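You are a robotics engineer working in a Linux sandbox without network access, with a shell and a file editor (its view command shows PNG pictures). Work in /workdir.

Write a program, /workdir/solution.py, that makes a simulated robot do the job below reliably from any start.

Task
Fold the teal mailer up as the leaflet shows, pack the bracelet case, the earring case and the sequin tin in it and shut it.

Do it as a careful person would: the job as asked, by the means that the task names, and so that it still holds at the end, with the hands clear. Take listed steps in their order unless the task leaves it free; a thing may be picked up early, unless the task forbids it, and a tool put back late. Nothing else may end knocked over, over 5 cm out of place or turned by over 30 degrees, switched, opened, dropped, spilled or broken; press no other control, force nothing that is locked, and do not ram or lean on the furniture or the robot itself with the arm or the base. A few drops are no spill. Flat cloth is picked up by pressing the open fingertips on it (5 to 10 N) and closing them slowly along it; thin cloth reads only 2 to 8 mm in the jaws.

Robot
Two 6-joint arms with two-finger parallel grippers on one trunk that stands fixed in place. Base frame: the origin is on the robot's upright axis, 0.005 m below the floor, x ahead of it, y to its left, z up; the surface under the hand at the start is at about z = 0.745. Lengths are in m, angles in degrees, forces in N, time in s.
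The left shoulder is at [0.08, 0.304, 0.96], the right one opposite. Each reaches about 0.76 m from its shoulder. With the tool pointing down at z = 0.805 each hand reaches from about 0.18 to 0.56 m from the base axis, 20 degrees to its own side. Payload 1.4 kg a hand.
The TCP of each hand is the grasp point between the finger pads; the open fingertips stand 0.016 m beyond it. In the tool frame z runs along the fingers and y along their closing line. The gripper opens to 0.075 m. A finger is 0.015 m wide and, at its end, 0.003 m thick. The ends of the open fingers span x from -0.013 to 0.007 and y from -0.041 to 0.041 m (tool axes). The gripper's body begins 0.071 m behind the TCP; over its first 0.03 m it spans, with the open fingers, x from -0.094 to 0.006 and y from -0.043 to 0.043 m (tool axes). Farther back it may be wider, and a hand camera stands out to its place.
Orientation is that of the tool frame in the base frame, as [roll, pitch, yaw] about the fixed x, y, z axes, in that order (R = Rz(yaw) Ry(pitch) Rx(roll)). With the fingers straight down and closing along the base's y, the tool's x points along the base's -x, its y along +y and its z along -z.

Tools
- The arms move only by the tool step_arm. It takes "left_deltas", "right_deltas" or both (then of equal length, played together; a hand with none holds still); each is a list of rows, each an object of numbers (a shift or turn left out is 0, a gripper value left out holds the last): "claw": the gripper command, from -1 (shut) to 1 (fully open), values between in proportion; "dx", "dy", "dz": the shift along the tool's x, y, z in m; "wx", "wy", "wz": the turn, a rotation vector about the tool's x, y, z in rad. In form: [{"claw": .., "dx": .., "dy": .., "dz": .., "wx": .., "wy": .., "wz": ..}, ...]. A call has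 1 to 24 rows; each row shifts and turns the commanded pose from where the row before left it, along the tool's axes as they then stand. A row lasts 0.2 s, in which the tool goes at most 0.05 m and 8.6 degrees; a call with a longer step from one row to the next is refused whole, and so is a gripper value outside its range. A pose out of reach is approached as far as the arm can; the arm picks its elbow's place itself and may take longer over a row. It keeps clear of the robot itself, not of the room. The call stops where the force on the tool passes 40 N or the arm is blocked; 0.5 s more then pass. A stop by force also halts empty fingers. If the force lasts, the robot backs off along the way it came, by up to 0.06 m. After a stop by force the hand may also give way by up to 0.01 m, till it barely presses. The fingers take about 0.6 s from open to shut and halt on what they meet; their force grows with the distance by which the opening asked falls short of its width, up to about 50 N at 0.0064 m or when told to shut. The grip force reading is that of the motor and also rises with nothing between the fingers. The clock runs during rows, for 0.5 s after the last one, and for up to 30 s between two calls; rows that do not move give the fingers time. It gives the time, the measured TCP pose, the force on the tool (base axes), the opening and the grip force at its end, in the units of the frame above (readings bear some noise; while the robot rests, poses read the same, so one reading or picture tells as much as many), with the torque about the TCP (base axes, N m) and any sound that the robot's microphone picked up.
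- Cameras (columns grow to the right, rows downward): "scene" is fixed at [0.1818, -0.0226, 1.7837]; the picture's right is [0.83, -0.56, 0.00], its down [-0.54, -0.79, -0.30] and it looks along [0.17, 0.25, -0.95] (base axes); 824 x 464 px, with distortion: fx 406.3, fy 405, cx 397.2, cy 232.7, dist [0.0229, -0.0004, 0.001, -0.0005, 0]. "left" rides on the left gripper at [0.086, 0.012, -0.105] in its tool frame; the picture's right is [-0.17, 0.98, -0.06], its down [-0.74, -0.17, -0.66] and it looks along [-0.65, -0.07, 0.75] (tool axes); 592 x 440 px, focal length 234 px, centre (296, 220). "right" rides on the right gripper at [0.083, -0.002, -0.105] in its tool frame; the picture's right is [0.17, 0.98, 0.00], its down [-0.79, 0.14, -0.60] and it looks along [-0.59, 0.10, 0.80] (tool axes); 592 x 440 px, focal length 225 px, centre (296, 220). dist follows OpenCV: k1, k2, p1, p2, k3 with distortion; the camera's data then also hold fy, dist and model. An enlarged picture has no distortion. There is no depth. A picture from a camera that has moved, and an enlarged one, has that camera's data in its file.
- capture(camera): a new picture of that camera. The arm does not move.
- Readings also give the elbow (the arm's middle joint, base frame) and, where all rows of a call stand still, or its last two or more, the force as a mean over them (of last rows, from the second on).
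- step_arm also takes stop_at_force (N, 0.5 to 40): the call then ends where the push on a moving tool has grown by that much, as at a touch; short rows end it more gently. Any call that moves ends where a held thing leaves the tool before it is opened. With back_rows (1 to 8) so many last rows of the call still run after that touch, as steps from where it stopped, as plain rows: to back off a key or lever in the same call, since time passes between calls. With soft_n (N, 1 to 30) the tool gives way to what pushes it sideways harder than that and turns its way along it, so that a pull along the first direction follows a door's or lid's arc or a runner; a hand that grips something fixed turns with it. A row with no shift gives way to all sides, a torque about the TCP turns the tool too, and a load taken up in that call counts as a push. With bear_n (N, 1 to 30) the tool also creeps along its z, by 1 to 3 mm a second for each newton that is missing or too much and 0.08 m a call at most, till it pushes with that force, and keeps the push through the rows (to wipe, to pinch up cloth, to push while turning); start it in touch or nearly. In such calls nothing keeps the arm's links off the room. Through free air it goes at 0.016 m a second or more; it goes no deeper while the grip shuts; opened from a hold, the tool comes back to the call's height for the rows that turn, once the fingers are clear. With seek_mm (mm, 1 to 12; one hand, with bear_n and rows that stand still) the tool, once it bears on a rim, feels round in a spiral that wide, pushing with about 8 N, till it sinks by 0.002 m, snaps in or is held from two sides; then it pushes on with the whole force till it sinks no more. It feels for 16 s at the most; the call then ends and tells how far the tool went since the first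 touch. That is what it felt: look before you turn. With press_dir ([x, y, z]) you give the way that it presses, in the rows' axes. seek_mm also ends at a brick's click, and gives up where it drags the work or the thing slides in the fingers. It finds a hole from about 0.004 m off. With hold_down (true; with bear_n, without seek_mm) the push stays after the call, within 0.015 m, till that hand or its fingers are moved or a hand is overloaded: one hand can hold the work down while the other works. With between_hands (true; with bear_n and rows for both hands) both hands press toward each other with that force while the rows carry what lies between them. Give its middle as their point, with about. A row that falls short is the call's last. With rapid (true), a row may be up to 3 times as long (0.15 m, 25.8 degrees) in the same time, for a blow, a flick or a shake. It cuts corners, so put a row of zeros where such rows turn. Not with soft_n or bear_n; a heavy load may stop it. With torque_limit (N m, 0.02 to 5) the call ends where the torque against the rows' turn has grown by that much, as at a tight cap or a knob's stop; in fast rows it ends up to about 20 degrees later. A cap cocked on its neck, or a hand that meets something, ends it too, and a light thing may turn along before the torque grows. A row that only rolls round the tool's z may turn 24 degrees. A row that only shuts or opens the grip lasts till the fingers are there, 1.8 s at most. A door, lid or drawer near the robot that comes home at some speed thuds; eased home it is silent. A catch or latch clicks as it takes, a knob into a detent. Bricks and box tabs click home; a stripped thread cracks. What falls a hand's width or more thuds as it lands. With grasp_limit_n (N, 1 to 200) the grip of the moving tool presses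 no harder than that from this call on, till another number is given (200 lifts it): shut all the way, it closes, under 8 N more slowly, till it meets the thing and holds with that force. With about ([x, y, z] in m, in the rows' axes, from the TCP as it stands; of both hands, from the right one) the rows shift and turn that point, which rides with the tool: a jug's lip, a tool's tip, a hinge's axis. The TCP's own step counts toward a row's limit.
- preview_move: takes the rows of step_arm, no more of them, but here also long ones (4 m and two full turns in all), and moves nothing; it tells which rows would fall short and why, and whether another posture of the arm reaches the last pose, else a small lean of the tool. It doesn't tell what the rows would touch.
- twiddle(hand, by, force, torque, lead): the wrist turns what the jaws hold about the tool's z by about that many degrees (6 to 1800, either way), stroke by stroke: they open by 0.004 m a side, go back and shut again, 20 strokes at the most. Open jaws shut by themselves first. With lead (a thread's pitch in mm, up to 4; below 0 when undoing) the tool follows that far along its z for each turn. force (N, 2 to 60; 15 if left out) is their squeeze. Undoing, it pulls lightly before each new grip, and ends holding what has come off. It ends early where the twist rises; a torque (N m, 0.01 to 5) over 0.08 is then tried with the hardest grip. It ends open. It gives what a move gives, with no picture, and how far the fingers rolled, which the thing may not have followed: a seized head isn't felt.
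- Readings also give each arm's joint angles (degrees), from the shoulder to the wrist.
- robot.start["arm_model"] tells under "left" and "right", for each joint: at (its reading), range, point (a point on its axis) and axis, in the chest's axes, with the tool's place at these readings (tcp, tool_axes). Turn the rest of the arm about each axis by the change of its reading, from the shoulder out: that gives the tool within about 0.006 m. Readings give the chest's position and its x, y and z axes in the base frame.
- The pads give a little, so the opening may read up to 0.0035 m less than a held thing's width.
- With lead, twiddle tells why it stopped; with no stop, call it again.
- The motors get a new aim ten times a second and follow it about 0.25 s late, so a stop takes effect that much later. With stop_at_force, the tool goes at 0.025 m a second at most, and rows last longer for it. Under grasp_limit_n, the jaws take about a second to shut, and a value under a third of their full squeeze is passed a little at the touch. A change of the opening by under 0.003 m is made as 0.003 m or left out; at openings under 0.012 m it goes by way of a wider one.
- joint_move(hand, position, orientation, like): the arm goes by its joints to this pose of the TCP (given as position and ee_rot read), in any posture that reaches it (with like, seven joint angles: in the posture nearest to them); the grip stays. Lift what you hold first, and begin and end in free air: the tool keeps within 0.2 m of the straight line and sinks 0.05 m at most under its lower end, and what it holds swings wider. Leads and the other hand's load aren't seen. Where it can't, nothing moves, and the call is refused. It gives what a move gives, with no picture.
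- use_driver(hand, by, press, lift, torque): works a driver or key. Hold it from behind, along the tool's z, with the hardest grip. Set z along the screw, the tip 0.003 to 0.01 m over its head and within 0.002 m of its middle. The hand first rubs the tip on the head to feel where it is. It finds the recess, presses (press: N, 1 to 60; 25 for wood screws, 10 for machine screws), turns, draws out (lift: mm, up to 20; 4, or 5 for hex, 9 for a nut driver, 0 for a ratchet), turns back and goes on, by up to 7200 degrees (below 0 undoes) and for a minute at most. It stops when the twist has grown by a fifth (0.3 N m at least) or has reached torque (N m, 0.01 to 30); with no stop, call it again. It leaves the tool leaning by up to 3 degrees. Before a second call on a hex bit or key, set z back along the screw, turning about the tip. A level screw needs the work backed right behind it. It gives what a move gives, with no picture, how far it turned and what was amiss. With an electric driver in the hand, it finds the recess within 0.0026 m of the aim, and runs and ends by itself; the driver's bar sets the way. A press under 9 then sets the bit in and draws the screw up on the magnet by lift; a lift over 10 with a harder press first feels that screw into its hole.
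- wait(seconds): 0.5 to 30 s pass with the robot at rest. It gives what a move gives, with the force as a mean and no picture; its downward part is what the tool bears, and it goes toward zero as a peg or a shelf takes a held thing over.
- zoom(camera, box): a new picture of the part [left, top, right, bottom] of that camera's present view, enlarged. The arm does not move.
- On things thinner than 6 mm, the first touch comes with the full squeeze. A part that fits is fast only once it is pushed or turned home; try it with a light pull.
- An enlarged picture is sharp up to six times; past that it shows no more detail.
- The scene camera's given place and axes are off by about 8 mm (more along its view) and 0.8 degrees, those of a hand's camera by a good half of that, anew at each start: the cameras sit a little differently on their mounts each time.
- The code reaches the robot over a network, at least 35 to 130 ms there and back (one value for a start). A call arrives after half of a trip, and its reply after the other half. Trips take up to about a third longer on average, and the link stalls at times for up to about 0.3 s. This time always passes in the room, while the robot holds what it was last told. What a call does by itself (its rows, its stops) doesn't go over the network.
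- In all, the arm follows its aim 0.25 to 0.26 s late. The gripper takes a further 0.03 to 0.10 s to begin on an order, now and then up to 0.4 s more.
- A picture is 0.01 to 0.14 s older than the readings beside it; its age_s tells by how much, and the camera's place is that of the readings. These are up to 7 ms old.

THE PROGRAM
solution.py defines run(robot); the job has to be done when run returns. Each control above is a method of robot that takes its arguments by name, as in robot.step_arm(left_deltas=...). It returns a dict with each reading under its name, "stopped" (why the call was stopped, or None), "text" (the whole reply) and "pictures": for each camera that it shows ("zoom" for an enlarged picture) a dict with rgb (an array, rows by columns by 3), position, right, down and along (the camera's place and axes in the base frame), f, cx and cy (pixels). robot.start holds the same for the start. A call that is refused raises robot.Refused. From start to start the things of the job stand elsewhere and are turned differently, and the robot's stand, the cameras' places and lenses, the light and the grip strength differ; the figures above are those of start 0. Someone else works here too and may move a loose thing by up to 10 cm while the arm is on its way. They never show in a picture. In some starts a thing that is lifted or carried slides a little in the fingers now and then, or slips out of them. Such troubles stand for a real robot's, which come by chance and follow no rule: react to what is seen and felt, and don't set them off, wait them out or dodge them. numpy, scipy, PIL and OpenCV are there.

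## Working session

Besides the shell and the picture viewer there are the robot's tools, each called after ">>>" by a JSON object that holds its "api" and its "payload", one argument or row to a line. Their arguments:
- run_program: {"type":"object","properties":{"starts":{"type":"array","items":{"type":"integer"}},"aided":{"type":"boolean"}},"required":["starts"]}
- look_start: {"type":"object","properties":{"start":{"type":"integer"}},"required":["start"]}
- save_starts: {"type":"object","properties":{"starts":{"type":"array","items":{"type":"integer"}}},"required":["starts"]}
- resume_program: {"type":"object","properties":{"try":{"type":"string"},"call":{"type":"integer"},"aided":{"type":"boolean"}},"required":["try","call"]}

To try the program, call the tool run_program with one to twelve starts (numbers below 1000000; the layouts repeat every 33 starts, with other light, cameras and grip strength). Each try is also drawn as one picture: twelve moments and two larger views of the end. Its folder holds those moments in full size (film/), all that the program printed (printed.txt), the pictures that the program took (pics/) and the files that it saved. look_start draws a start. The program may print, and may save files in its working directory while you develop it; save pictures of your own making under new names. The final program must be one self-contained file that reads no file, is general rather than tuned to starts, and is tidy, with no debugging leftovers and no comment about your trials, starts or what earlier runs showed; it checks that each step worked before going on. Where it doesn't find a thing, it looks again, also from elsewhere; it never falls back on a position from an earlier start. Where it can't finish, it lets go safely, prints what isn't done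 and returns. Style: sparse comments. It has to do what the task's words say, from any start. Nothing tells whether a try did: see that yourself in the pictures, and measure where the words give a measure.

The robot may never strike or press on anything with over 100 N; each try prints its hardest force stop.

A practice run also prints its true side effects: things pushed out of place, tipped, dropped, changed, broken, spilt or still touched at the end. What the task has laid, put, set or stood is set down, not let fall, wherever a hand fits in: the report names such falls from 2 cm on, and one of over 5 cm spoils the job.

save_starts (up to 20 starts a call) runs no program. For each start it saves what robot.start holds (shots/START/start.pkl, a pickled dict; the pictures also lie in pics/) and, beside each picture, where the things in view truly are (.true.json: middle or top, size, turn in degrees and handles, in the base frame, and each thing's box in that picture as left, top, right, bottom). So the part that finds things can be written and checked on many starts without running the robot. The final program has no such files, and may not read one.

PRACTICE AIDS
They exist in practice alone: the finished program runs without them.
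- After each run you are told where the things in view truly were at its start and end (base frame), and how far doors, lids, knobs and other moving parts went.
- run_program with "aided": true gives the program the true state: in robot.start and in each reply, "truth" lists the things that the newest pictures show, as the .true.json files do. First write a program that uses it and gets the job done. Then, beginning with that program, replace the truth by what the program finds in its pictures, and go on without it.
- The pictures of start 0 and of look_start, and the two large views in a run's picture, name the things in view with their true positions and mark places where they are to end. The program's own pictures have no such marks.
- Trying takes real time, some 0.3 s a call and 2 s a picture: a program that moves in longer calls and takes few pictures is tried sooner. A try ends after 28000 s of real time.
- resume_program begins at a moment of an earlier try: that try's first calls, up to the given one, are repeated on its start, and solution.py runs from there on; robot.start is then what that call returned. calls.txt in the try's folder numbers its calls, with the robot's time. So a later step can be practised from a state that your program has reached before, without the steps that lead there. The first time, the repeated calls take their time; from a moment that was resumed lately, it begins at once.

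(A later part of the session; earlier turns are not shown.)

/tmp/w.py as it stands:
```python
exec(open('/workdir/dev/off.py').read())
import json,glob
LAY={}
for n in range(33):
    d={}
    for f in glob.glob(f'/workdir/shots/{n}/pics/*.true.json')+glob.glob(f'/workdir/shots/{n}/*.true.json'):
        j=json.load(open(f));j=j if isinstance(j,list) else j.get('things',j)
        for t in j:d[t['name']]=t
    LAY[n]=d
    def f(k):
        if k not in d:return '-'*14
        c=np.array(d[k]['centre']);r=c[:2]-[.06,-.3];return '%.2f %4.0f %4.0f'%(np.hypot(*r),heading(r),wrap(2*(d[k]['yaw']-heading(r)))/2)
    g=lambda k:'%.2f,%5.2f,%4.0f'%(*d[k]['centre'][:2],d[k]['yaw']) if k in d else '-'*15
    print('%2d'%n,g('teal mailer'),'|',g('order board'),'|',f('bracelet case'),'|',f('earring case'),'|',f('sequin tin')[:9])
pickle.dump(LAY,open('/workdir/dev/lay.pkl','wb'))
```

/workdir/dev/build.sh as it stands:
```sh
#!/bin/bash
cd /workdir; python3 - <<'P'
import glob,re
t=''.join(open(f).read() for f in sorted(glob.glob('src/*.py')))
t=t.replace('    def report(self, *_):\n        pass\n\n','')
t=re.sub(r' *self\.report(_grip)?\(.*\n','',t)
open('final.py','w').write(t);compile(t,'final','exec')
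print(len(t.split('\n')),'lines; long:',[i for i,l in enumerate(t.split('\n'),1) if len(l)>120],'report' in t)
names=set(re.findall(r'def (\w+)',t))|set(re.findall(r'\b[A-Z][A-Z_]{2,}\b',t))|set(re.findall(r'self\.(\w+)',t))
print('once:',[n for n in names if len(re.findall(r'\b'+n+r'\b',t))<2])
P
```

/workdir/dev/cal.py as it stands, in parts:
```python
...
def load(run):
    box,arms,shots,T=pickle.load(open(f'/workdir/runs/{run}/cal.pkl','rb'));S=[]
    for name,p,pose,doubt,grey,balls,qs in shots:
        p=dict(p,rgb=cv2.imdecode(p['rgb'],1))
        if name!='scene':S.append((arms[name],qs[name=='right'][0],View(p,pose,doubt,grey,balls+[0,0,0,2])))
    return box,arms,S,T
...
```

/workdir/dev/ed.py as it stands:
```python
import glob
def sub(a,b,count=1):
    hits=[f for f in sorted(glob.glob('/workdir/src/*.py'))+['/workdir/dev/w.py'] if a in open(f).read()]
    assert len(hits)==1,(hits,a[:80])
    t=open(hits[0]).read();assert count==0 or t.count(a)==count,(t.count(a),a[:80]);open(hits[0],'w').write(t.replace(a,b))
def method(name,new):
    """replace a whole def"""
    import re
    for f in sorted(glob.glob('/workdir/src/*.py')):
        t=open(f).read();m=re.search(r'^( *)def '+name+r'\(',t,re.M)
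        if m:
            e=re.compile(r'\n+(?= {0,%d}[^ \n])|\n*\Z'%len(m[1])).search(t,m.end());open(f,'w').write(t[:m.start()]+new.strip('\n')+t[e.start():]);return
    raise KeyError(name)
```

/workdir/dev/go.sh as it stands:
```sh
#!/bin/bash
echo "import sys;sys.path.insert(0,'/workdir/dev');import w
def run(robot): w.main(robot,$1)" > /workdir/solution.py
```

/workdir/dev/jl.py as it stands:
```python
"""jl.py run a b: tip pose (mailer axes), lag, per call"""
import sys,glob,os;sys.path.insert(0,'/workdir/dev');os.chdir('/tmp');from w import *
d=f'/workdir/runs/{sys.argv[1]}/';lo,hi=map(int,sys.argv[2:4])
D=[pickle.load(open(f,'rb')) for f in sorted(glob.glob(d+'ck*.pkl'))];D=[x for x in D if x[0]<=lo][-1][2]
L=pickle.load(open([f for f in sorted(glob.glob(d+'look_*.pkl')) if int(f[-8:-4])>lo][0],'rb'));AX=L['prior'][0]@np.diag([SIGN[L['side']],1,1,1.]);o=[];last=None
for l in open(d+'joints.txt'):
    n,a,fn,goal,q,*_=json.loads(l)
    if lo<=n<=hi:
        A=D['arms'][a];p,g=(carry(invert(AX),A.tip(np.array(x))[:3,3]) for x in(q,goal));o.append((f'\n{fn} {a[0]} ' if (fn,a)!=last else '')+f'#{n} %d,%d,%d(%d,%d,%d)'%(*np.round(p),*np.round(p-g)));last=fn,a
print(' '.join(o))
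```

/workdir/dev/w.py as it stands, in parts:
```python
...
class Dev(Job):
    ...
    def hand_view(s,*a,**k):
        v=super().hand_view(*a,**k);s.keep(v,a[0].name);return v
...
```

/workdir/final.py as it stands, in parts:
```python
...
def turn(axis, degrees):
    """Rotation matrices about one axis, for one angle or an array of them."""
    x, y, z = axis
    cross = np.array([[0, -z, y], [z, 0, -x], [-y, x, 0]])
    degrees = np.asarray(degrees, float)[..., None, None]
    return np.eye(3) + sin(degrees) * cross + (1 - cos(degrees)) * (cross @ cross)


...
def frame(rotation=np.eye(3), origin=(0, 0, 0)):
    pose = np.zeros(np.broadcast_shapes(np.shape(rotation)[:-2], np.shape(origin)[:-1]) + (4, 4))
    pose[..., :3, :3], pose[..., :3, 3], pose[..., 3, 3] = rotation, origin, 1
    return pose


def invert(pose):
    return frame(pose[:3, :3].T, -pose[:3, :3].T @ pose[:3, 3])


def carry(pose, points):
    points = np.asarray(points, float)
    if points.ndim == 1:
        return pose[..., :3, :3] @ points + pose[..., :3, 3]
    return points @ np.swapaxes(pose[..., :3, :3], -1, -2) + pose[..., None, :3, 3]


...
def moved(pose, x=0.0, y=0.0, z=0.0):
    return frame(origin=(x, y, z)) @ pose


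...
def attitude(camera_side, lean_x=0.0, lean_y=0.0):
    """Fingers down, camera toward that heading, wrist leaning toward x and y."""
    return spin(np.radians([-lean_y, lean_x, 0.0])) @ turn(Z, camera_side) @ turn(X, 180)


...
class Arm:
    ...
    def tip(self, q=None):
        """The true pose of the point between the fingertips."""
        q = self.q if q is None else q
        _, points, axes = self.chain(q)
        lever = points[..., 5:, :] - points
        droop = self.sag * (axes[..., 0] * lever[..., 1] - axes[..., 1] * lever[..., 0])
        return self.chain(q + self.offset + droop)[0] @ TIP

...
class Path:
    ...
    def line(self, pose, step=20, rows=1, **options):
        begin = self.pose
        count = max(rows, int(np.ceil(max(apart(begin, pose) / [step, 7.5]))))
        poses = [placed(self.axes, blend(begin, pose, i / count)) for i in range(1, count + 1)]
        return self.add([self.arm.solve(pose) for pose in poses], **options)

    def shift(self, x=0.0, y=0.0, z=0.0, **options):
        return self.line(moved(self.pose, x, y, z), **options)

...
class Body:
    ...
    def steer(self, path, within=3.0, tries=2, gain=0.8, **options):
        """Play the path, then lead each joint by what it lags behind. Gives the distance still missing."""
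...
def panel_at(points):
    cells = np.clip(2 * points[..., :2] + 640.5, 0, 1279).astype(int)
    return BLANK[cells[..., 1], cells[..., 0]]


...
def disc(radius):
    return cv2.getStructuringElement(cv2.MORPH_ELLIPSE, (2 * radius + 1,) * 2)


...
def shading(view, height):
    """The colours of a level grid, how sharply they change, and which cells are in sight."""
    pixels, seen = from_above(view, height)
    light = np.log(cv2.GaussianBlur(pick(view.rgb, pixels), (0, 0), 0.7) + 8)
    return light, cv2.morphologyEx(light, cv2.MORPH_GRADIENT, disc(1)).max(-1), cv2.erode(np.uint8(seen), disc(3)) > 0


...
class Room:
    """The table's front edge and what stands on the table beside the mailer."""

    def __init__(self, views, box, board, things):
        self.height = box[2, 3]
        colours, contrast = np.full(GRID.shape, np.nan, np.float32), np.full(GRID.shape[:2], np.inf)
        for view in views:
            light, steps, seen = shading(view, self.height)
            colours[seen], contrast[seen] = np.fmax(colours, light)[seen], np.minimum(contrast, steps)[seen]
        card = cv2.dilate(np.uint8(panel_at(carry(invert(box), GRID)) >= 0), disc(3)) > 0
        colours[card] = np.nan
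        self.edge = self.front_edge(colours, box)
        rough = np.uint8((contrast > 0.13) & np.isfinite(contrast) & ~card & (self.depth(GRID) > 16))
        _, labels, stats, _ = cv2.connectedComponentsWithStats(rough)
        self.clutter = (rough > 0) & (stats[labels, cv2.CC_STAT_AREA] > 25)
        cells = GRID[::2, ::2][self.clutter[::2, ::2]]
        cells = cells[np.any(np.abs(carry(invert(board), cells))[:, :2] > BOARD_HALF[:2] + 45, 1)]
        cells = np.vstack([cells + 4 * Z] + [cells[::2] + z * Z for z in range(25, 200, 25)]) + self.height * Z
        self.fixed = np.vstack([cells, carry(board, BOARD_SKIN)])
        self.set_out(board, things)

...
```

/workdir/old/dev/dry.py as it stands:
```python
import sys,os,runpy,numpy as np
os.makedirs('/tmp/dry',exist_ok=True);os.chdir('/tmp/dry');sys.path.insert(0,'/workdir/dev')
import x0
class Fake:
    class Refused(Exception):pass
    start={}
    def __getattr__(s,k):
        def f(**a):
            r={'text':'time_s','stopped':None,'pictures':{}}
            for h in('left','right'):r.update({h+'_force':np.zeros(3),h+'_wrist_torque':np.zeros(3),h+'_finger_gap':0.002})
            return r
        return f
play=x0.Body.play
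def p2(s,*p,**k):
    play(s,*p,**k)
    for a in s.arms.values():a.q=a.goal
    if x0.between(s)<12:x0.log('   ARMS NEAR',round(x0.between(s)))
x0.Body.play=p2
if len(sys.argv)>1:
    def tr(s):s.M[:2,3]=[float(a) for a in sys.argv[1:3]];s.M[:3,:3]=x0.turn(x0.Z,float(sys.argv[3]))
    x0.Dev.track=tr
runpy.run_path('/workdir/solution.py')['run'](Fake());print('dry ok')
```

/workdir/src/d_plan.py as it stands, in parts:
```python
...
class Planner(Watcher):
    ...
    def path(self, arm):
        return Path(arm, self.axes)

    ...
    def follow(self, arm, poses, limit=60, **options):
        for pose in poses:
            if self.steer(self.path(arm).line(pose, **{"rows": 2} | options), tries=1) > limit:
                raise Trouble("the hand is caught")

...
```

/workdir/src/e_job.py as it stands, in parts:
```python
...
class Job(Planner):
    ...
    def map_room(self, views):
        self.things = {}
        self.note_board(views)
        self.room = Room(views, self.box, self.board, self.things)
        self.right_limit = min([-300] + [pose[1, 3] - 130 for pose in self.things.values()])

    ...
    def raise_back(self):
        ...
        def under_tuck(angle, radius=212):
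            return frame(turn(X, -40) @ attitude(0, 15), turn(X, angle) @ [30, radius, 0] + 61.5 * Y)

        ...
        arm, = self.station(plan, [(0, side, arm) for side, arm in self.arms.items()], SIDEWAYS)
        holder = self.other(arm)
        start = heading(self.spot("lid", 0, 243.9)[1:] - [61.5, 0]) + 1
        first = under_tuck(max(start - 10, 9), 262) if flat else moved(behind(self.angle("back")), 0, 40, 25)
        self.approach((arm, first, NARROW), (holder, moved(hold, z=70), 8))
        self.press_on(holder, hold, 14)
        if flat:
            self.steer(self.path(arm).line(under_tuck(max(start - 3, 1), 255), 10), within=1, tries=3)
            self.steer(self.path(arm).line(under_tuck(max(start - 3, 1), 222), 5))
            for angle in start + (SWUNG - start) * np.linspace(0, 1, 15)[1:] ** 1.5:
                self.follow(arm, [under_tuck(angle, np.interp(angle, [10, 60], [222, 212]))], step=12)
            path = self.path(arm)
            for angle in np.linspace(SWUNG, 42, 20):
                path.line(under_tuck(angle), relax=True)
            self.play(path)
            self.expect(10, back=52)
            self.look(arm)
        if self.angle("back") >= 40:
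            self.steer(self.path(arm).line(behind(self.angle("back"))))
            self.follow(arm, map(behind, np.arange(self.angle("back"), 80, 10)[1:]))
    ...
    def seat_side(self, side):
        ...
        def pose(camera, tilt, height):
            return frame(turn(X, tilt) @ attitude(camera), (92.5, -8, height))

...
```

View /workdir/dev/a.png

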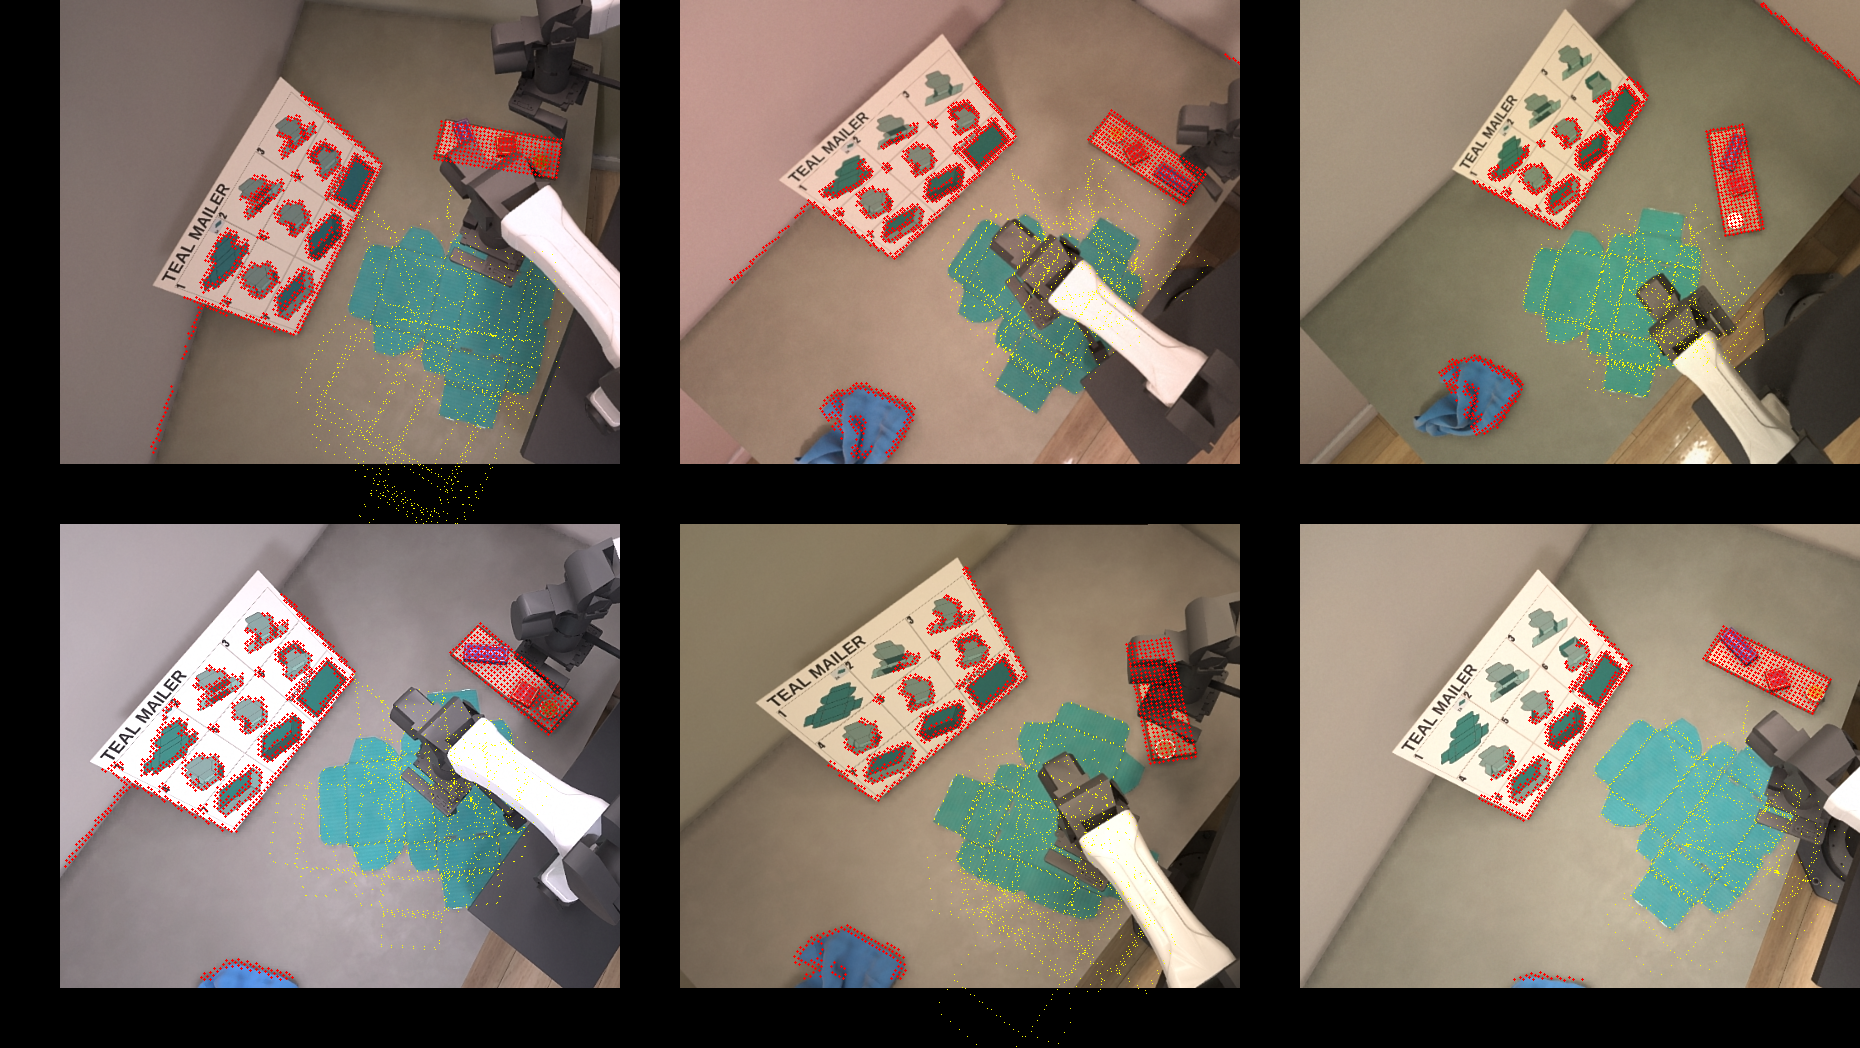

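```bash
cd /workdir && cat > /tmp/c.py <<'EOF'
import pickle,glob,json,sys
import numpy as np
last=None
for f in sorted(glob.glob('runs/124_start61/*_0*.pkl'),key=lambda f:f[-8:]):
    T=pickle.load(open(f,'rb'))['truth']
    t=T.get('polishing cloth')
    if t and t['centre']!=last:print(f,t['centre']);last=t['centre']
names={}
for s in range(33):
    o={}
    for f in glob.glob(f'shots/{s}/pics/*.true.json'):
        J=json.load(open(f));J=J['things'] if isinstance(J,dict) else J
        for t in J:
            if 'mailer' not in t['name'] and t['name'] not in('bracelet case','earring case','sequin tin','order board'):o[t['name']]=np.round(np.array(t['centre'][:2])*1e3).astype(int).tolist()
    print(s,o,end='; ')
EOF
python3 /tmp/c.py
```

```text
runs/124_start61/survey_0030.pkl [0.328, 0.772, 0.752]
runs/124_start61/look_0040.pkl [0.328, 0.774, 0.75]
runs/124_start61/look_0071.pkl [0.327, 0.774, 0.75]
runs/124_start61/look_0097.pkl [0.327, 0.773, 0.749]
runs/124_start61/look_0131.pkl [0.328, 0.774, 0.749]
runs/124_start61/look_0166.pkl [0.329, 0.773, 0.749]
runs/124_start61/look_0199.pkl [0.329, 0.774, 0.749]
runs/124_start61/look_0234.pkl [0.33, 0.773, 0.749]
runs/124_start61/look_0253.pkl [0.33, 0.759, 0.749]
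runs/124_start61/look_0265.pkl [0.324, 0.758, 0.748]
runs/124_start61/look_0279.pkl [0.324, 0.759, 0.748]
runs/124_start61/look_0304.pkl [0.324, 0.762, 0.747]
0 {}; 1 {}; 2 {}; 3 {}; 4 {}; 5 {}; 6 {}; 7 {}; 8 {}; 9 {}; 10 {}; 11 {}; 12 {}; 13 {}; 14 {}; 15 {}; 16 {}; 17 {}; 18 {}; 19 {}; 20 {}; 21 {}; 22 {}; 23 {}; 24 {}; 25 {}; 26 {}; 27 {}; 28 {}; 29 {}; 30 {}; 31 {}; 32 {}; 
```

```bash
cd /workdir && cat > /tmp/e.py <<'EOF'
exec(open('/workdir/dev/ed.py').read())
sub('''    """The table's front edge and what stands on the table beside the mailer."""

    def __init__(self, views, box, board, things):
''','''    """The table's front edge and what stands on the table. A hand's view adds what lies far out to the left."""

    def __init__(self, views, hand_view, box, board, things):
''')
sub('''        card = cv2.dilate(np.uint8(panel_at(carry(invert(box), GRID)) >= 0), disc(3)) > 0
''','''        _, steps, seen = shading(hand_view, self.height)
        contrast = np.where(seen & np.isinf(contrast) & (GRID[..., 1] > 560), steps, contrast)
        card = cv2.dilate(np.uint8(panel_at(carry(invert(box), GRID)) >= 0), disc(3)) > 0
''')
sub("self.room = Room(views, self.box, self.board, self.things)","self.room = Room(views, self.hand_view(self.left), self.box, self.board, self.things)")
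EOF
python3 /tmp/e.py; grep -n "Room(" dev/*.py | cut -c1-200; cat dev/dry.py | cut -c1-220; cat dev/dd.sh
```

```text
dev/dry.py:32:        s.board=s.board_home=B@level(0,0,180*(carry(invert(B),s.box[:3,3])[1]<0));s.room=Room([v],s.box,s.board,s.things)
dev/t2.py:8:    r=Room([v],f.box,th)
import sys,os
os.makedirs(f'/tmp/dry{sys.argv[1]}',exist_ok=True);os.chdir(f'/tmp/dry{sys.argv[1]}');sys.path.insert(0,'/workdir/dev')
from w import *
LAY=pickle.load(open('/workdir/dev/lay.pkl','rb'))
EDGES={7:(245,.03),23:(268,.16),26:(175,-.08),6:(181,.01),11:(208,-.04),8:(169,-.09)}
class Fake:
    class Refused(Exception):pass
    def __init__(s,n):s.start=pickle.load(open(f'/workdir/shots/{n}/start.pkl','rb'));s.n=n
    def __getattr__(s,k):return lambda **a:dict(s.start,text='time_s',stopped=None)
class Dry(Dev):
    DUMP=False
    def save(s):pass
    def report_grip(s,*a):pass
    def note(s,r):
        s.reply=r;s.clicked=True
        for a in s.arms.values():a.q=a.goal
    def opening(s,a):return 45 if 16<=s.step<=18 and a is s.packer and s.picking else 2.6 if a.gap==0 else a.gap+5*(2<=s.step<6)
    picking=False;step=0
    def bring(s,arm,name):
        s.picking=True;log('  grasp',arm.name[0],'%d,%d'%s.grasp(arm,name)[::2]);super().bring(arm,name);s.things[name]=s.box;s.picking=False
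    def note_thing(s,*a):return True
    def note_board(s,*a):pass
    def scene_view(s,*a):pass
    hand_view=scene_view
    def survey(s):
        n=s.robot._r.n;T=LAY[n];t=T['teal mailer'];s.box=level(*np.array(t['centre'][:2])*1e3,t['yaw'],t['centre'][2]*1e3)
        v=View(s.scene,camera_pose(s.scene),(10,.8),s.greys['scene'],s.robot_balls(14));f=Fit([v],s.box,s.angles,FLAT);v.pose=s.box@invert(f.box)@f.cameras[0]
        for k in THINGS:s.things[k]=level(*np.array(T[k]['centre'][:2])*1e3,T[k]['yaw'],s.box[2,3]+8)
        P=np.array([p[:3,3] for p in s.things.values()])
        Room.front_edge=staticmethod((lambda *a:EDGES[n]) if n in EDGES else FE)
        s.surveyed=True;b=T.get('order board');B=level(*np.array(b['centre'][:2])*1e3,b['yaw']+90,s.box[2,3]+4) if b else find_board(v,list(P),s.box[2,3]+4)
        s.board=s.board_home=B@level(0,0,180*(carry(invert(B),s.box[:3,3])[1]<0));s.room=Room([v],s.box,s.board,s.things)
        s.right_limit=min([-300]+list(P[:,1]-130));log('  box',place_of(s.box).astype(int))
    def look(s,*a,**k):
        if 14<s.angles['front']<25:s.angles['front']=25
        s.towable|=s.angles['front']>20
    def travel(s,arm,pose,gap=None,bulk=0):
        s.Q=[];super().travel(arm,pose,gap,bulk);h=np.sqrt(s.hazard(arm,np.array(s.Q),cKDTree(carry(s.box,skin(s.angles))),bulk))
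        if h.max()>24:log('  travel',arm.name,(32-h).astype(int))
    def tow(s,arm,way,boxes):
        super().tow(arm,way,boxes);E=np.random.default_rng(s.robot.n).normal(size=3)*[3,3,1.5];s.box=s.box@level(*E+[0,12*(s.front_slope<90),0]);s.pen([*boxes,s.box])
    def drag(s,arm,pose,boxes):
        super().drag(arm,pose,boxes)
        if s.step>1:s.pen(boxes)
    def pen(s,boxes):
        K=skin(s.angles);B=np.array([blend(a,b,t) for a,b in zip(boxes,boxes[1:]) for t in(.33,.66,1)]);P=np.abs(carry(invert(s.board)@B,K[K[:,2]<28]));d=(BOARD_HALF-P)[...,:2].min(-1).max()
        F=s.room.fixed;F=F[F[:,2]>s.box[2,3]+15];c=cKDTree(F).query(carry(B,K))[0].min()
        if d>-3:log('  BOARD%+d'%d)
        if c<6:log('  CLUTTER%d'%(cKDTree(F).query(carry(B,K))[0]<14).sum(1).max())
    def play(s,path,**k):s.Q=[q for q,_,_ in path.rows];super().play(path,**k)
FE=Room.front_edge
class Win(Dry):
    def station(s,plan,variants,home=HOME):
        s.room.obstacles=cKDTree([[0,0,0]]);s.room.edge=(100,0)
        if s.step not in eval(sys.argv[3]):
            P=s.chance.normal(home,(50,80,30),(300,3));_,p,s.side,A=s.rate(plan,variants,home,P);s.box=level(*p,s.box[2,3]);return A
        for p in eval(sys.argv[4]):
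            c,_,s.side,A=s.rate(plan,variants,p,np.array([p],float));B=level(*p,s.box[2,3]);o=f'@{p} {c:.0f} {[getattr(a,"name",a) for a in A if np.ndim(a)==0 and not callable(a)]}';W=[];card=cKDTree(carry(B,skin(s.angle
            for a,k in plan(*A).items():
                K=B@placed(s.mirror,np.array(k));q=a.inverse(K);m=np.c_[q-a.limits[:,0],a.limits[:,1]-q];e=a.ease(K);W.append(a.balls(q,40))
                o+=' '+a.name[0]+':'+' '.join(f'k{i}={e[i]:.0f}'+('body' if e[i]<m[i].min() else 'bsepyr'[m[i].argmin()%6]+'-+'[m[i].argmin()//6]) for i in range(len(K)) if e[i]<5)
                x=clearance(card,W[-1],RADII)[:,LINKS];o+=f' card{x.min():.0f}@{x.min(1).argmin()},{x.min(0).argmin()}'*int(x.min()<10)
            if len(W)==2:x=np.minimum(spacing(W[0],W[1][:1]),spacing(W[1][:1],W[0]));o+=f' arms{x[:,LINKS].min():.0f}@{x[:,LINKS].min(1).argmin()} hands{x[:,HAND].min():.0f}'
            log(o)
        P=np.mgrid[320:521:20,0:321:80,home[2]//10*10-90:home[2]+91:5].reshape(3,-1).T.astype(float);B=level(*P.T,s.box[2,3]);C=np.full(len(P),99.)
        for extra,s.side,*A in variants:
            K={a:placed(s.mirror,np.array(k)) for a,k in plan(*A).items()};c=extra+s.strain(K,B);k=(c<8)&(c<C)
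            if k.any():C[k]=np.minimum(C[k],c[k]+s.risk(K,B[k]))
        o=''
        for y in range(0,321,80):
            Q=P[(P[:,1]==y)&(C<8)]
            if len(Q):o+=f' y{y}: {len(Q)} x%d-%d a%d..%d |'%(*np.percentile(Q[:,0],[0,100]),*np.percentile(Q[:,2],[0,100]))
        log(o);s.box=B[C.argmin()];_,_,s.side,A=s.rate(plan,variants,home,P[[C.argmin()]]);return A
    def travel(s,arm,pose,gap=None,bulk=0):arm.q=arm.goal=arm.solve(pose);arm.command=arm.chain(arm.q)[0]
for n in eval(sys.argv[2]):log('=== start',n);main(Fake(n),cls=Win if sys.argv[1]=='w' else Dry)
cd /workdir;(python3 dev/dry.py a "$1" & python3 dev/dry.py b "$2"; wait) | grep -v ^While
python3 - <<'P'
import re,os;V=os.environ.get('V')
for d in 'ab':
    t=open(f'/tmp/dry{d}/log.txt').read().replace("'","").replace(', ',',').replace('left','L').replace('right','R')
    for blk in t.split('=== ')[1:]:
        o=''
        for st in re.split(r'\n(?=\[\d+\])',blk):
            L=st.split('\n');x=[]
            for l in L[1:]:
                l=' '.join(l.split())
                if l.startswith('station'):
                    if '>' in l:
                        if V or int(l.split()[1].split('>')[1])>20:x.append(l[8:])
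                    elif int(l.split()[1])>15:x.append(l[8:])
                elif l.startswith('travel'):
                    v=[int(k) for k in re.findall(r'-?\d+',l)]
                    if min(v)<-6:x.append(f'T{l[7]}{min(v)}@{v.index(min(v))}/{len(v)-1}')
                elif l and not l.startswith(('STOP','DONE')):x.append(l.replace('crowd,strain,risk',''))
            if x or not o:o+=(L[0].split()[0] if o else L[0])+' '+' '.join(x)+' '
        print(o+'\n')
P
```

```bash
cd /workdir && sed -n '/raise the back/,/raise the front/p' runs/124_start63/log.txt | grep -v "  thing" | cut -c1-190; python3 dev/jl.py 124_start41 523 540; python3 dev/jl.py 124_start38 491 510;  python3 dev/jl.py 124_start103 605 623; for r in 63 61 103 33 35 36 38 39 40 41 54 43; do sed -n '/press the right wall/,/pack the brace/p' runs/124_start$r/log.txt | grep -E "station [0-9]+ |^  #" | sed -E 's/.* (Lt=[0-9]+).* (Rt=[0-9]+).* (e[-0-9,]+).*/\1 \2 \3/' | tr '\n' ' '; echo; done
```

```text
[6] raise the back wall #125 t=253 real=418
  station 3726>5 R382,176,6
  #129 370,259,745 y-17 F=24 Li=25 |554,0.91 e-0,0,-0
  #137 369,197,745 y11 F=29 Li=25 T=17 |581,0.92 e-0,-1,-0 Lt+5
  station 0 l l
  #143 369,197,745 y11 F=29 Li=25 T=17 |684,0.90 e2,1,0 Lt+6 Li+4
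  #150 !! stopped in row 2 (left hand): the force on the tool passed its limit at 40 N (the readings are from after the stop); the commanded pose is now the measured one
  TROUBLE Trouble('stopped in row 2 (left hand): the force on the tool passed its limit at 40 N (the readings are from after the stop); the commanded pose is now the measured one') play:402<
  #159 373,183,745 y11 T=18 |350,0.96 e0,-0,0
  #160 !! left hand out of reach, approached as far as the arm can: row 13 (row 13: the arm would meet the robot's body; short by 0.005 m and 1.0 degrees)
  station 2 l l
  #164 !! left hand out of reach, approached as far as the arm can: row 1 (row 1: the arm would meet the robot's body; short by 0.012 m and 6.0 degrees)
  TROUBLE Trouble('an arm fell short') play:402<play:13<travel:179<approach:315<raise_back:252
  #171 373,183,745 y11 T=18 |351,0.96 e0,-0,0 Lbe+4 Rbe-4
  #175 373,183,745 y11 F=29 Li=25 T=18 |627,0.83 e-1,1,0 Lbe+9 Rbe-4
  station 4 l l
  #181 373,183,745 y11 F=29 Li=25 T=18 |690,0.91 e1,1,0
  #188 !! stopped in row 2 (left hand): the force on the tool passed its limit at 41 N (the readings are from after the stop); the commanded pose is now the measured one
  TROUBLE Trouble('stopped in row 2 (left hand): the force on the tool passed its limit at 41 N (the readings are from after the stop); the commanded pose is now the measured one') play:402<
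  #197 377,170,745 y12 F=29 T=18 |354,0.97 e0,1,-0 F-5 B+10 L-13 Lfe+4 Rbe-4 Rw-7
  #201 377,170,745 y12 F=29 Li=25 T=18 |654,0.89 e-1,0,-0 Lbe+10 Rbe-4
  station 6 l l
  #207 377,170,745 y12 F=29 Li=25 T=18 |692,0.91 e1,1,-0 Li+4
  #214 !! stopped in row 2 (left hand): the force on the tool passed its limit at 40 N (the readings are from after the stop); the commanded pose is now the measured one
  TROUBLE Trouble('stopped in row 2 (left hand): the force on the tool passed its limit at 40 N (the readings are from after the stop); the commanded pose is now the measured one') play:402<
  #223 381,157,745 y12 F=29 T=18 |357,0.98 e-0,-0,0 Lbe+6
  #227 381,157,745 y12 F=29 Li=25 T=18 |657,0.90 e-2,-0,0 Lbe+5 Li+4 Rbe-4
  station 8 l l
  #233 381,157,745 y12 F=29 Li=25 T=18 |696,0.91 e0,1,0 Li+4
  #256 382,151,745 y15 B=46 F=29 L=1 T=18 |434,0.95 e2,-3,-0
  #268 !! the right forearm leant on something, up to 6 N
  #269 !! the right forearm leant on something, up to 6 N
  #270 !! the right forearm leant on something, up to 6 N
  #271 !! the right forearm leant on something, up to 5 N
  #273 !! the right forearm leant on something, up to 6 N
  #274 !! the right forearm leant on something, up to 7 N
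  #280 382,150,745 y14 B=93 F=28 L=-7 Lbe=-37 Rbe=-37 T=18 |557,0.96 e-0,0,0
[7] raise the front wall #280 t=520 real=751

travel l #525 93,-7,112(0,1,2) 
seat_side l #528 93,-7,79(-1,0,1) 
press_on l #529 95,-11,57(0,-4,-7) 
lift_off l #530 93,-14,113(-1,-1,-1) 
travel l #533 -90,-8,109(1,-1,-1) 
seat_side l #536 -94,-9,78(-1,-2,0) 
press_on l #537 -94,-11,57(0,-4,-7) 
lift_off l #538 -94,-15,114(-1,-2,0)

travel l #493 96,-8,109(4,0,-1) 
seat_side l #496 100,-5,78(4,1,0) #497 96,-6,74(0,0,-4) 
press_on l #498 95,-10,61(0,-3,-3) 
lift_off l #499 97,-10,115(2,1,-3) 
travel l #502 -85,-4,108(4,2,-2) 
seat_side l #505 -91,-7,75(2,0,-3) #506 -93,-6,77(0,1,-1) 
press_on l #507 -89,-10,60(3,-4,-4) 
lift_off l #508 -86,-10,114(4,3,-2)

travel l #607 92,-9,110(0,-1,0) 
seat_side l #610 96,-9,78(-1,-1,0) 
press_on l #611 97,-10,63(0,-2,-1) 
lift_off l #612 95,-10,121(-2,2,1) 
travel l #615 -88,-8,111(1,0,1) 
seat_side l #618 -91,-10,77(2,-2,-1) #619 -94,-6,79(-1,2,1) 
press_on l #620 -92,-14,61(1,-6,-3) 
lift_off l #621 -92,-14,119(0,1,1)
  station 0 r l,180,10 Lt=84 Rt=81 e1,1,1 Lt=84 Rt=89 e3,-1,0   station 0 l l,0,10 Lt=84 Rt=89 e-1,1,0 Lt=89 Rt=89 e-0,0,0 
  station 0 r l,180,10 Lt=83 Rt=80 e1,3,-0 Lt=83 Rt=89 e3,2,-1   station 0 l l,0,10 Lt=83 Rt=89 e-1,1,-1 Lt=89 Rt=89 e1,-0,-1 
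  station 1 r l,180,10 Lt=84 Rt=77 e4,1,-1 Lt=84 Rt=85 e6,1,-1   station 1 l l,0,10 Lt=84 Rt=85 e1,1,-0 Lt=91 Rt=85 e3,1,-1 
  station 0 r l,180,10   #547 444,187,746 y-83 B=89 F=89 L=-10 Rbe=90 Rfe=90 Ri=100 Ro=90 Rt=79 T=19 |638,0.94 e-1,0,-0   #552 444,187,746 y-83 B=89 F=89 L=-10 Rbe=90 Rfe=90 Ri=90 Ro=90 Rt=89 T=19 |638,0.91 e2,-2,-0   station 0 l l,0,10 Lt=83 Rt=89 e-3,1,-0 Lt=89 Rt=89 e-1,1,-1 
  station 0 r l,180,10 Lt=80 Rt=76 e5,-0,-1 Lt=80 Rt=88 e5,0,-1   station 0 l l,0,10 Lt=80 Rt=88 e2,-0,-1 Lt=89 Rt=88 e2,-0,-1 
  station 0 r l,180,10 Lt=80 Rt=80 e3,1,0 Lt=80 Rt=89 e4,1,0   station 0 l l,0,10 Lt=80 Rt=89 e1,1,-0 Lt=89 Rt=89 e2,0,-0 
  station 0 r l,180,10 Lt=84 Rt=78 e3,0,-0 Lt=84 Rt=85 e4,0,-0   station 0 l l,0,10 Lt=84 Rt=85 e0,-1,-0 Lt=89 Rt=85 e2,-1,-0 
  station 0 r l,180,10 Lt=81 Rt=81 e4,0,0 Lt=81 Rt=88 e3,1,0   station 0 l l,0,10 Lt=81 Rt=88 e1,-3,0 Lt=89 Rt=88 e1,-2,0 
  station 0 r l,180,10 Lt=81 Rt=81 e3,0,1 Lt=81 Rt=88 e4,1,1   station 0 l l,0,10 Lt=81 Rt=88 e1,1,0 Lt=90 Rt=88 e1,0,0 
  station 0 r l,180,10 Lt=84 Rt=79 e3,0,0 Lt=84 Rt=82 e4,0,0   station 0 l l,0,10 Lt=84 Rt=82 e0,0,0 Lt=89 Rt=82 e0,1,0 
  station 0 r l,180,10 Lt=85 Rt=81 e-1,2,0 Lt=85 Rt=92 e1,2,0   station 0 l l,0,10 Lt=85 Rt=92 e-2,1,0 Lt=89 Rt=92 e-1,1,0 
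  station 0 r l,180,10 Lt=82 Rt=79 e3,1,-1 Lt=82 Rt=88 e4,1,-1   station 0 l l,0,10 Lt=82 Rt=88 e0,2,-1 Lt=90 Rt=88 e0,2,-1 
```

```bash
cd /workdir && cat > /tmp/e.py <<'EOF'
exec(open('/workdir/dev/ed.py').read())
sub("return frame(turn(X, tilt) @ attitude(camera), (92.5, -8, height))","return frame(turn(X, tilt) @ attitude(camera), (90.5 + 2 * cos(camera), -8, height))")
EOF
python3 /tmp/e.py; sed -i 's/s.room=Room(\[v\],s.box/s.room=Room([v],v,s.box/' dev/dry.py; python3 dev/jl.py 124_start63 143 150; python3 dev/jl.py 124_start63 233 244; python3 - <<'EOF'
import json
for r,a,b in(('63',144,150),('63',234,244)):
    for l in open(f'/workdir/runs/124_start{r}/joints.txt'):
        x=json.loads(l)
        if a<=x[0]<=b:print(x[0],x[1][0],x[2],'goal',x[3],'load',x[6],'F',x[-1])
EOF
awk '$1>="#144" && $1<="#151" && length($1)==4' runs/124_start63/trace.txt; for r in 61 103 33 35 36 38 39 40 41 54 43; do python3 - <<EOF
import json
J=[json.loads(l) for l in open('/workdir/runs/124_start$r/joints.txt')]
J=[x for x in J if x[2]=='raise_back'][:8]
print($r,*[[round(v) for v in x[-1]] for x in J])
EOF
done
```

```text
press_on r #144 33,-39,-1(3,1,-3) 
raise_back l #145 32,315,8(2,-1,3) #146 32,316,7(2,0,3) #147 32,316,7(2,0,3) #148 24,306,7(-6,23,3) #149 22,300,8(-8,17,5)

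press_on r #234 33,-38,-1(3,1,-3) 
raise_back l #235 33,315,7(3,-2,2) #236 32,315,6(2,-1,2) #237 32,315,6(2,-1,2) #238 20,301,6(-10,18,2) #239 20,296,7(-10,13,3) #240 20,293,7(-10,10,-6) #241 28,280,20(-2,-2,-9) #242 35,272,47(5,-6,-2) #243 35,262,72(5,-8,1) #244 35,252,95(5,-6,0)
144 r press_on goal [44.68, 57.9, 85.71, -0.76, 51.38, 45.01] load [0.0, 0.0, -14.0, 0.0, 0.0, 0.0, 0.0, 0.0, 0.0] F [0.9, -0.7, 13.0]
145 l raise_back goal [-57.8, 50.5, 96.18, 57.47, 50.08, -47.14] load [0.0, 0.0, 0.0, 0.0, 0.0, 0.0, 0.0, 0.0, 0.0] F [-1.2, 2.5, 6.1]
146 l raise_back goal [-57.8, 50.5, 96.18, 57.47, 50.08, -47.14] load [0.0, 0.0, 0.0, 0.16, 0.56, -0.5, -0.18, 0.07, -0.35] F [-1.5, -1.0, 2.8]
147 l raise_back goal [-57.8, 50.5, 96.18, 57.47, 50.08, -47.14] load [0.0, 0.0, 0.0, 0.31, 0.23, 0.28, -1.73, 0.05, -0.22] F [-0.7, 5.9, 4.4]
148 l raise_back goal [-54.2, 46.27, 104.8, 50.37, 48.92, -42.77] load [0.0, 0.0, 0.0, 0.47, 0.63, 0.03, -2.07, 0.04, -0.33] F [-3.9, 9.0, 8.3]
149 l raise_back goal [-54.2, 46.27, 104.8, 50.37, 48.92, -42.77] load [0.0, 0.0, 0.0, 1.59, 1.96, 0.67, -0.57, -1.38, -0.14] F [-5.0, 9.8, 12.8]
234 r press_on goal [39.93, 55.67, 89.79, 1.69, 48.51, 38.35] load [0.0, 0.0, -14.0, 0.0, 0.0, 0.0, 0.0, 0.0, 0.0] F [0.4, -0.5, 13.8]
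235 l raise_back goal [-53.67, 44.34, 108.47, 47.36, 48.45, -40.75] load [0.0, 0.0, 0.0, 0.0, 0.0, 0.0, 0.0, 0.0, 0.0] F [-1.1, 2.0, 5.8]
236 l raise_back goal [-53.67, 44.34, 108.47, 47.36, 48.45, -40.75] load [0.0, 0.0, 0.0, 0.02, 0.43, -0.42, -0.35, -0.12, 0.04] F [-3.7, -3.2, 3.5]
237 l raise_back goal [-53.67, 44.34, 108.47, 47.36, 48.45, -40.75] load [0.0, 0.0, 0.0, 0.05, 0.54, -0.36, -1.1, -0.32, -0.15] F [-3.0, -0.2, 4.4]
238 l raise_back goal [-49.36, 40.68, 115.9, 40.09, 47.38, -35.28] load [0.0, 0.0, 0.0, 0.07, 0.65, -0.3, -1.77, -0.44, -0.19] F [-2.0, 7.2, 4.6]
239 l raise_back goal [-49.36, 40.68, 115.9, 40.09, 47.38, -35.28] load [0.0, 0.0, 0.0, 1.07, 1.6, 0.34, -0.26, -1.02, -0.09] F [-5.1, 7.1, 13.8]
240 l raise_back goal [-49.3, 38.95, 115.89, 41.78, 47.36, -35.21] load [0.0, 0.0, 0.0, 1.66, 2.39, 0.9, 1.0, -1.2, -0.32] F [-1.0, 10.7, 4.7]
241 l raise_back goal [-49.09, 36.23, 115.89, 44.33, 47.32, -34.94] load [0.0, 0.0, 0.0, 1.74, 2.03, 1.29, 3.47, -1.55, 0.16] F [0.0, 7.9, -0.7]
242 l raise_back goal [-48.52, 32.65, 116.03, 47.29, 47.2, -34.2] load [0.0, 0.0, 0.0, 1.11, 1.33, 0.8, 5.34, -1.85, 0.52] F [-0.7, 6.1, -0.9]
243 l raise_back goal [-47.42, 28.4, 116.35, 50.28, 46.98, -32.78] load [0.0, 0.0, 0.0, 0.85, 0.65, 0.74, 4.45, -1.69, 0.68] F [0.7, 7.4, -1.1]
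244 l raise_back goal [-45.73, 23.65, 116.77, 53.15, 46.68, -30.55] load [0.0, 0.0, 0.0, 0.43, 0.57, 0.3, 3.55, -1.39, 0.38] F [0.5, 4.0, -1.3]
#144 369,197,745 y11 F=29 T=17
#145 369,197,745 y11 F=29 T=17
#146 369,197,745 y11 F=29 T=17
#147 369,197,745 y11 F=29 T=17
#148 369,197,745 y11 F=29 T=17
#149 369,197,745 y11 F=29 T=17
#150 369,197,745 y11 F=29 T=18
#151 369,197,745 y11 F=29 T=18
61 [-1, -1, 3] [-2, -4, 1] [1, 3, 2] [0, 8, 2] [-3, 6, 8] [0, 10, 0] [0, 5, 0] [1, 8, 0]
103 [0, -1, 4] [-3, -8, 4] [1, 4, 3] [-1, 9, 4] [-4, 6, 9] [-2, 9, 3] [0, 10, 1] [-1, 6, 1]
33 [-1, 1, 6] [-2, -5, 4] [-1, 1, 4] [-1, 8, 6] [-2, 8, 8] [-1, 12, 6] [-1, 11, 0] [0, 8, -1]
35 [2, 4, 3] [3, 1, 0] [3, 5, 2] [1, 8, 2] [0, 7, 5] [3, 9, 0] [3, 7, 0] [6, 9, 0]
36 [0, -1, 1] [-3, -4, 2] [0, 6, 4] [-1, 9, 2] [-4, 7, 5] [-1, 10, 1] [0, 7, -1] [1, 8, 0]
38 [1, 1, 2] [-4, -7, 2] [4, 4, 0] [1, 9, -2] [-4, 4, 4] [0, 7, -1] [1, 6, 0] [1, 7, 0]
39 [0, 1, 1] [1, 1, 0] [-3, -2, 0] [0, 3, -1] [-1, 7, 0] [1, 8, -3] [2, 8, -3] [0, 6, 0]
40 [0, 1, 4] [2, 4, 4] [2, 5, 5] [-1, 8, 6] [-3, 9, 10] [1, 11, 5] [1, 10, 1] [2, 7, -1]
41 [-1, -1, 1] [-2, -2, 4] [0, 3, 0] [0, 7, 0] [-2, 7, 3] [-2, 8, 0] [0, 8, -1] [0, 7, -1]
54 [0, -1, 4] [-2, -2, 3] [0, 6, 4] [-2, 7, 4] [-3, 7, 6] [-1, 7, 2] [0, 9, 0] [2, 8, -1]
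43 [-2, -2, 4] [-4, -8, 2] [3, 8, -1] [0, 8, 1] [-1, 10, 1] [0, 10, 0] [-3, 8, -2] [0, 8, -1]
```

```bash
cd /workdir && for r in 61 103 33 35 36 38 39 40 41 54 43; do n=$(python3 -c "
import json
J=[json.loads(l) for l in open('/workdir/runs/124_start$r/joints.txt')]
print([x for x in J if x[2]=='raise_back'][0][0])"); python3 dev/jl.py 124_start$r $n $((n+6)) | tail -1 | sed -E 's/#[0-9]+ //g'; done
```

```text
raise_back l 33,315,6(3,-1,1) 31,314,6(1,-2,1) 31,316,6(0,0,1) 23,297,5(-7,14,1) 23,296,5(-7,13,1) 24,294,5(-6,11,-8) 29,283,22(-1,1,-7)
raise_back l 32,315,7(2,-2,3) 30,314,8(0,-3,3) 31,315,7(1,-1,3) 27,305,7(-3,21,3) 26,295,5(-4,11,2) 26,294,7(-4,11,-9) 25,288,19(-5,7,-12)
raise_back l 31,315,7(1,-2,3) 32,315,7(2,-1,3) 31,315,7(1,-1,3) 24,303,7(-6,20,3) 24,297,6(-6,14,2) 24,296,7(-6,13,-5) 25,289,11(-5,7,-16)
raise_back l 29,317,5(-1,1,1) 30,318,5(0,1,1) 30,317,5(0,0,1) 28,294,6(-2,11,2) 29,293,4(-1,10,0) 29,292,9(-1,9,-9) 28,285,27(-2,4,-6)
raise_back l 33,317,6(3,0,1) 29,318,5(-1,1,1) 29,317,5(-1,1,1) 29,294,5(-1,10,1) 29,293,4(-1,10,0) 26,291,9(-4,8,-7) 27,284,25(-3,3,-5)
raise_back l 30,314,3(0,-2,-2) 29,317,6(-1,0,2) 28,318,4(-2,1,-1) 30,293,3(0,9,-1) 31,292,2(1,8,-1) 26,288,11(-4,5,-5) 27,283,30(-3,1,-2)
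raise_back l 30,317,3(0,1,-1) 32,314,3(2,-2,-2) 28,317,6(-2,0,1) 30,291,2(0,7,-2) 30,291,2(0,7,-2) 30,287,13(0,4,-3) 29,284,30(-1,2,-2)
raise_back l 31,316,7(1,0,2) 30,315,7(0,-1,2) 30,316,7(0,-1,2) 25,304,6(-5,20,2) 26,301,6(-4,18,2) 26,293,6(-4,10,-6) 25,290,15(-5,8,-13)
raise_back l 30,315,6(0,-2,1) 31,317,4(1,1,-1) 30,316,5(0,-1,0) 28,296,4(-2,12,0) 29,295,3(-1,11,-1) 27,292,5(-3,9,-5) 27,287,21(-3,5,-4)
raise_back l 33,317,6(3,1,2) 30,317,6(0,0,2) 31,316,6(1,0,2) 23,298,5(-7,15,2) 24,295,5(-6,11,1) 24,294,6(-6,11,-9) 28,283,22(-2,2,-8)
raise_back l 32,316,4(2,-1,-1) 29,317,5(-1,1,1) 28,317,5(-2,1,1) 30,295,4(0,11,1) 29,294,4(-1,10,0) 29,292,9(-1,9,-7) 29,286,25(-1,4,-5)
```

```bash
cd /workdir && cat > /tmp/e.py <<'EOF'
exec(open('/workdir/dev/ed.py').read())
sub('''            self.steer(self.path(arm).line(under_tuck(max(start - 3, 1), 222), 5))
''','''            off_table = np.clip(2 * (arm.tip() - arm.tip(arm.goal))[2, 3], 0, 6)
            self.steer(self.path(arm).line(moved(under_tuck(max(start - 3, 1), 252), z=off_table), rows=2, relax=True)
                       .shift(y=-30, step=5))
''')
sub('''                self.follow(arm, [under_tuck(angle, np.interp(angle, [10, 60], [222, 212]))], step=12)
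''','''                self.follow(arm, [under_tuck(angle, np.interp(angle, [10, 60], [222, 212]))], step=12)
''')
EOF
python3 /tmp/e.py; bash dev/build.sh; cp -r src old/src_129; bash dev/go.sh "STOP=False"; timeout 500 bash dev/dd.sh "[1]" "[3]"
```

```text
2185 lines; long: [] False
once: ['RETR_EXTERNAL', 'MORPH_CLOSE', 'MORPH_GRADIENT', 'BORDER_CONSTANT', 'INTER_LINEAR', 'CC_STAT_AREA', 'MORPH_ELLIPSE', 'CHAIN_APPROX_NONE', 'run', 'TCP']
start 1  [0] box [364 125 -90] [16] grasp l 0,16 [17] grasp l 0,16 [18] grasp l 0,24 

start 3  [0] box [ 441 228 -104] [16] grasp r 0,16 [17] grasp r 0,16 [18] grasp r 0,16 
```

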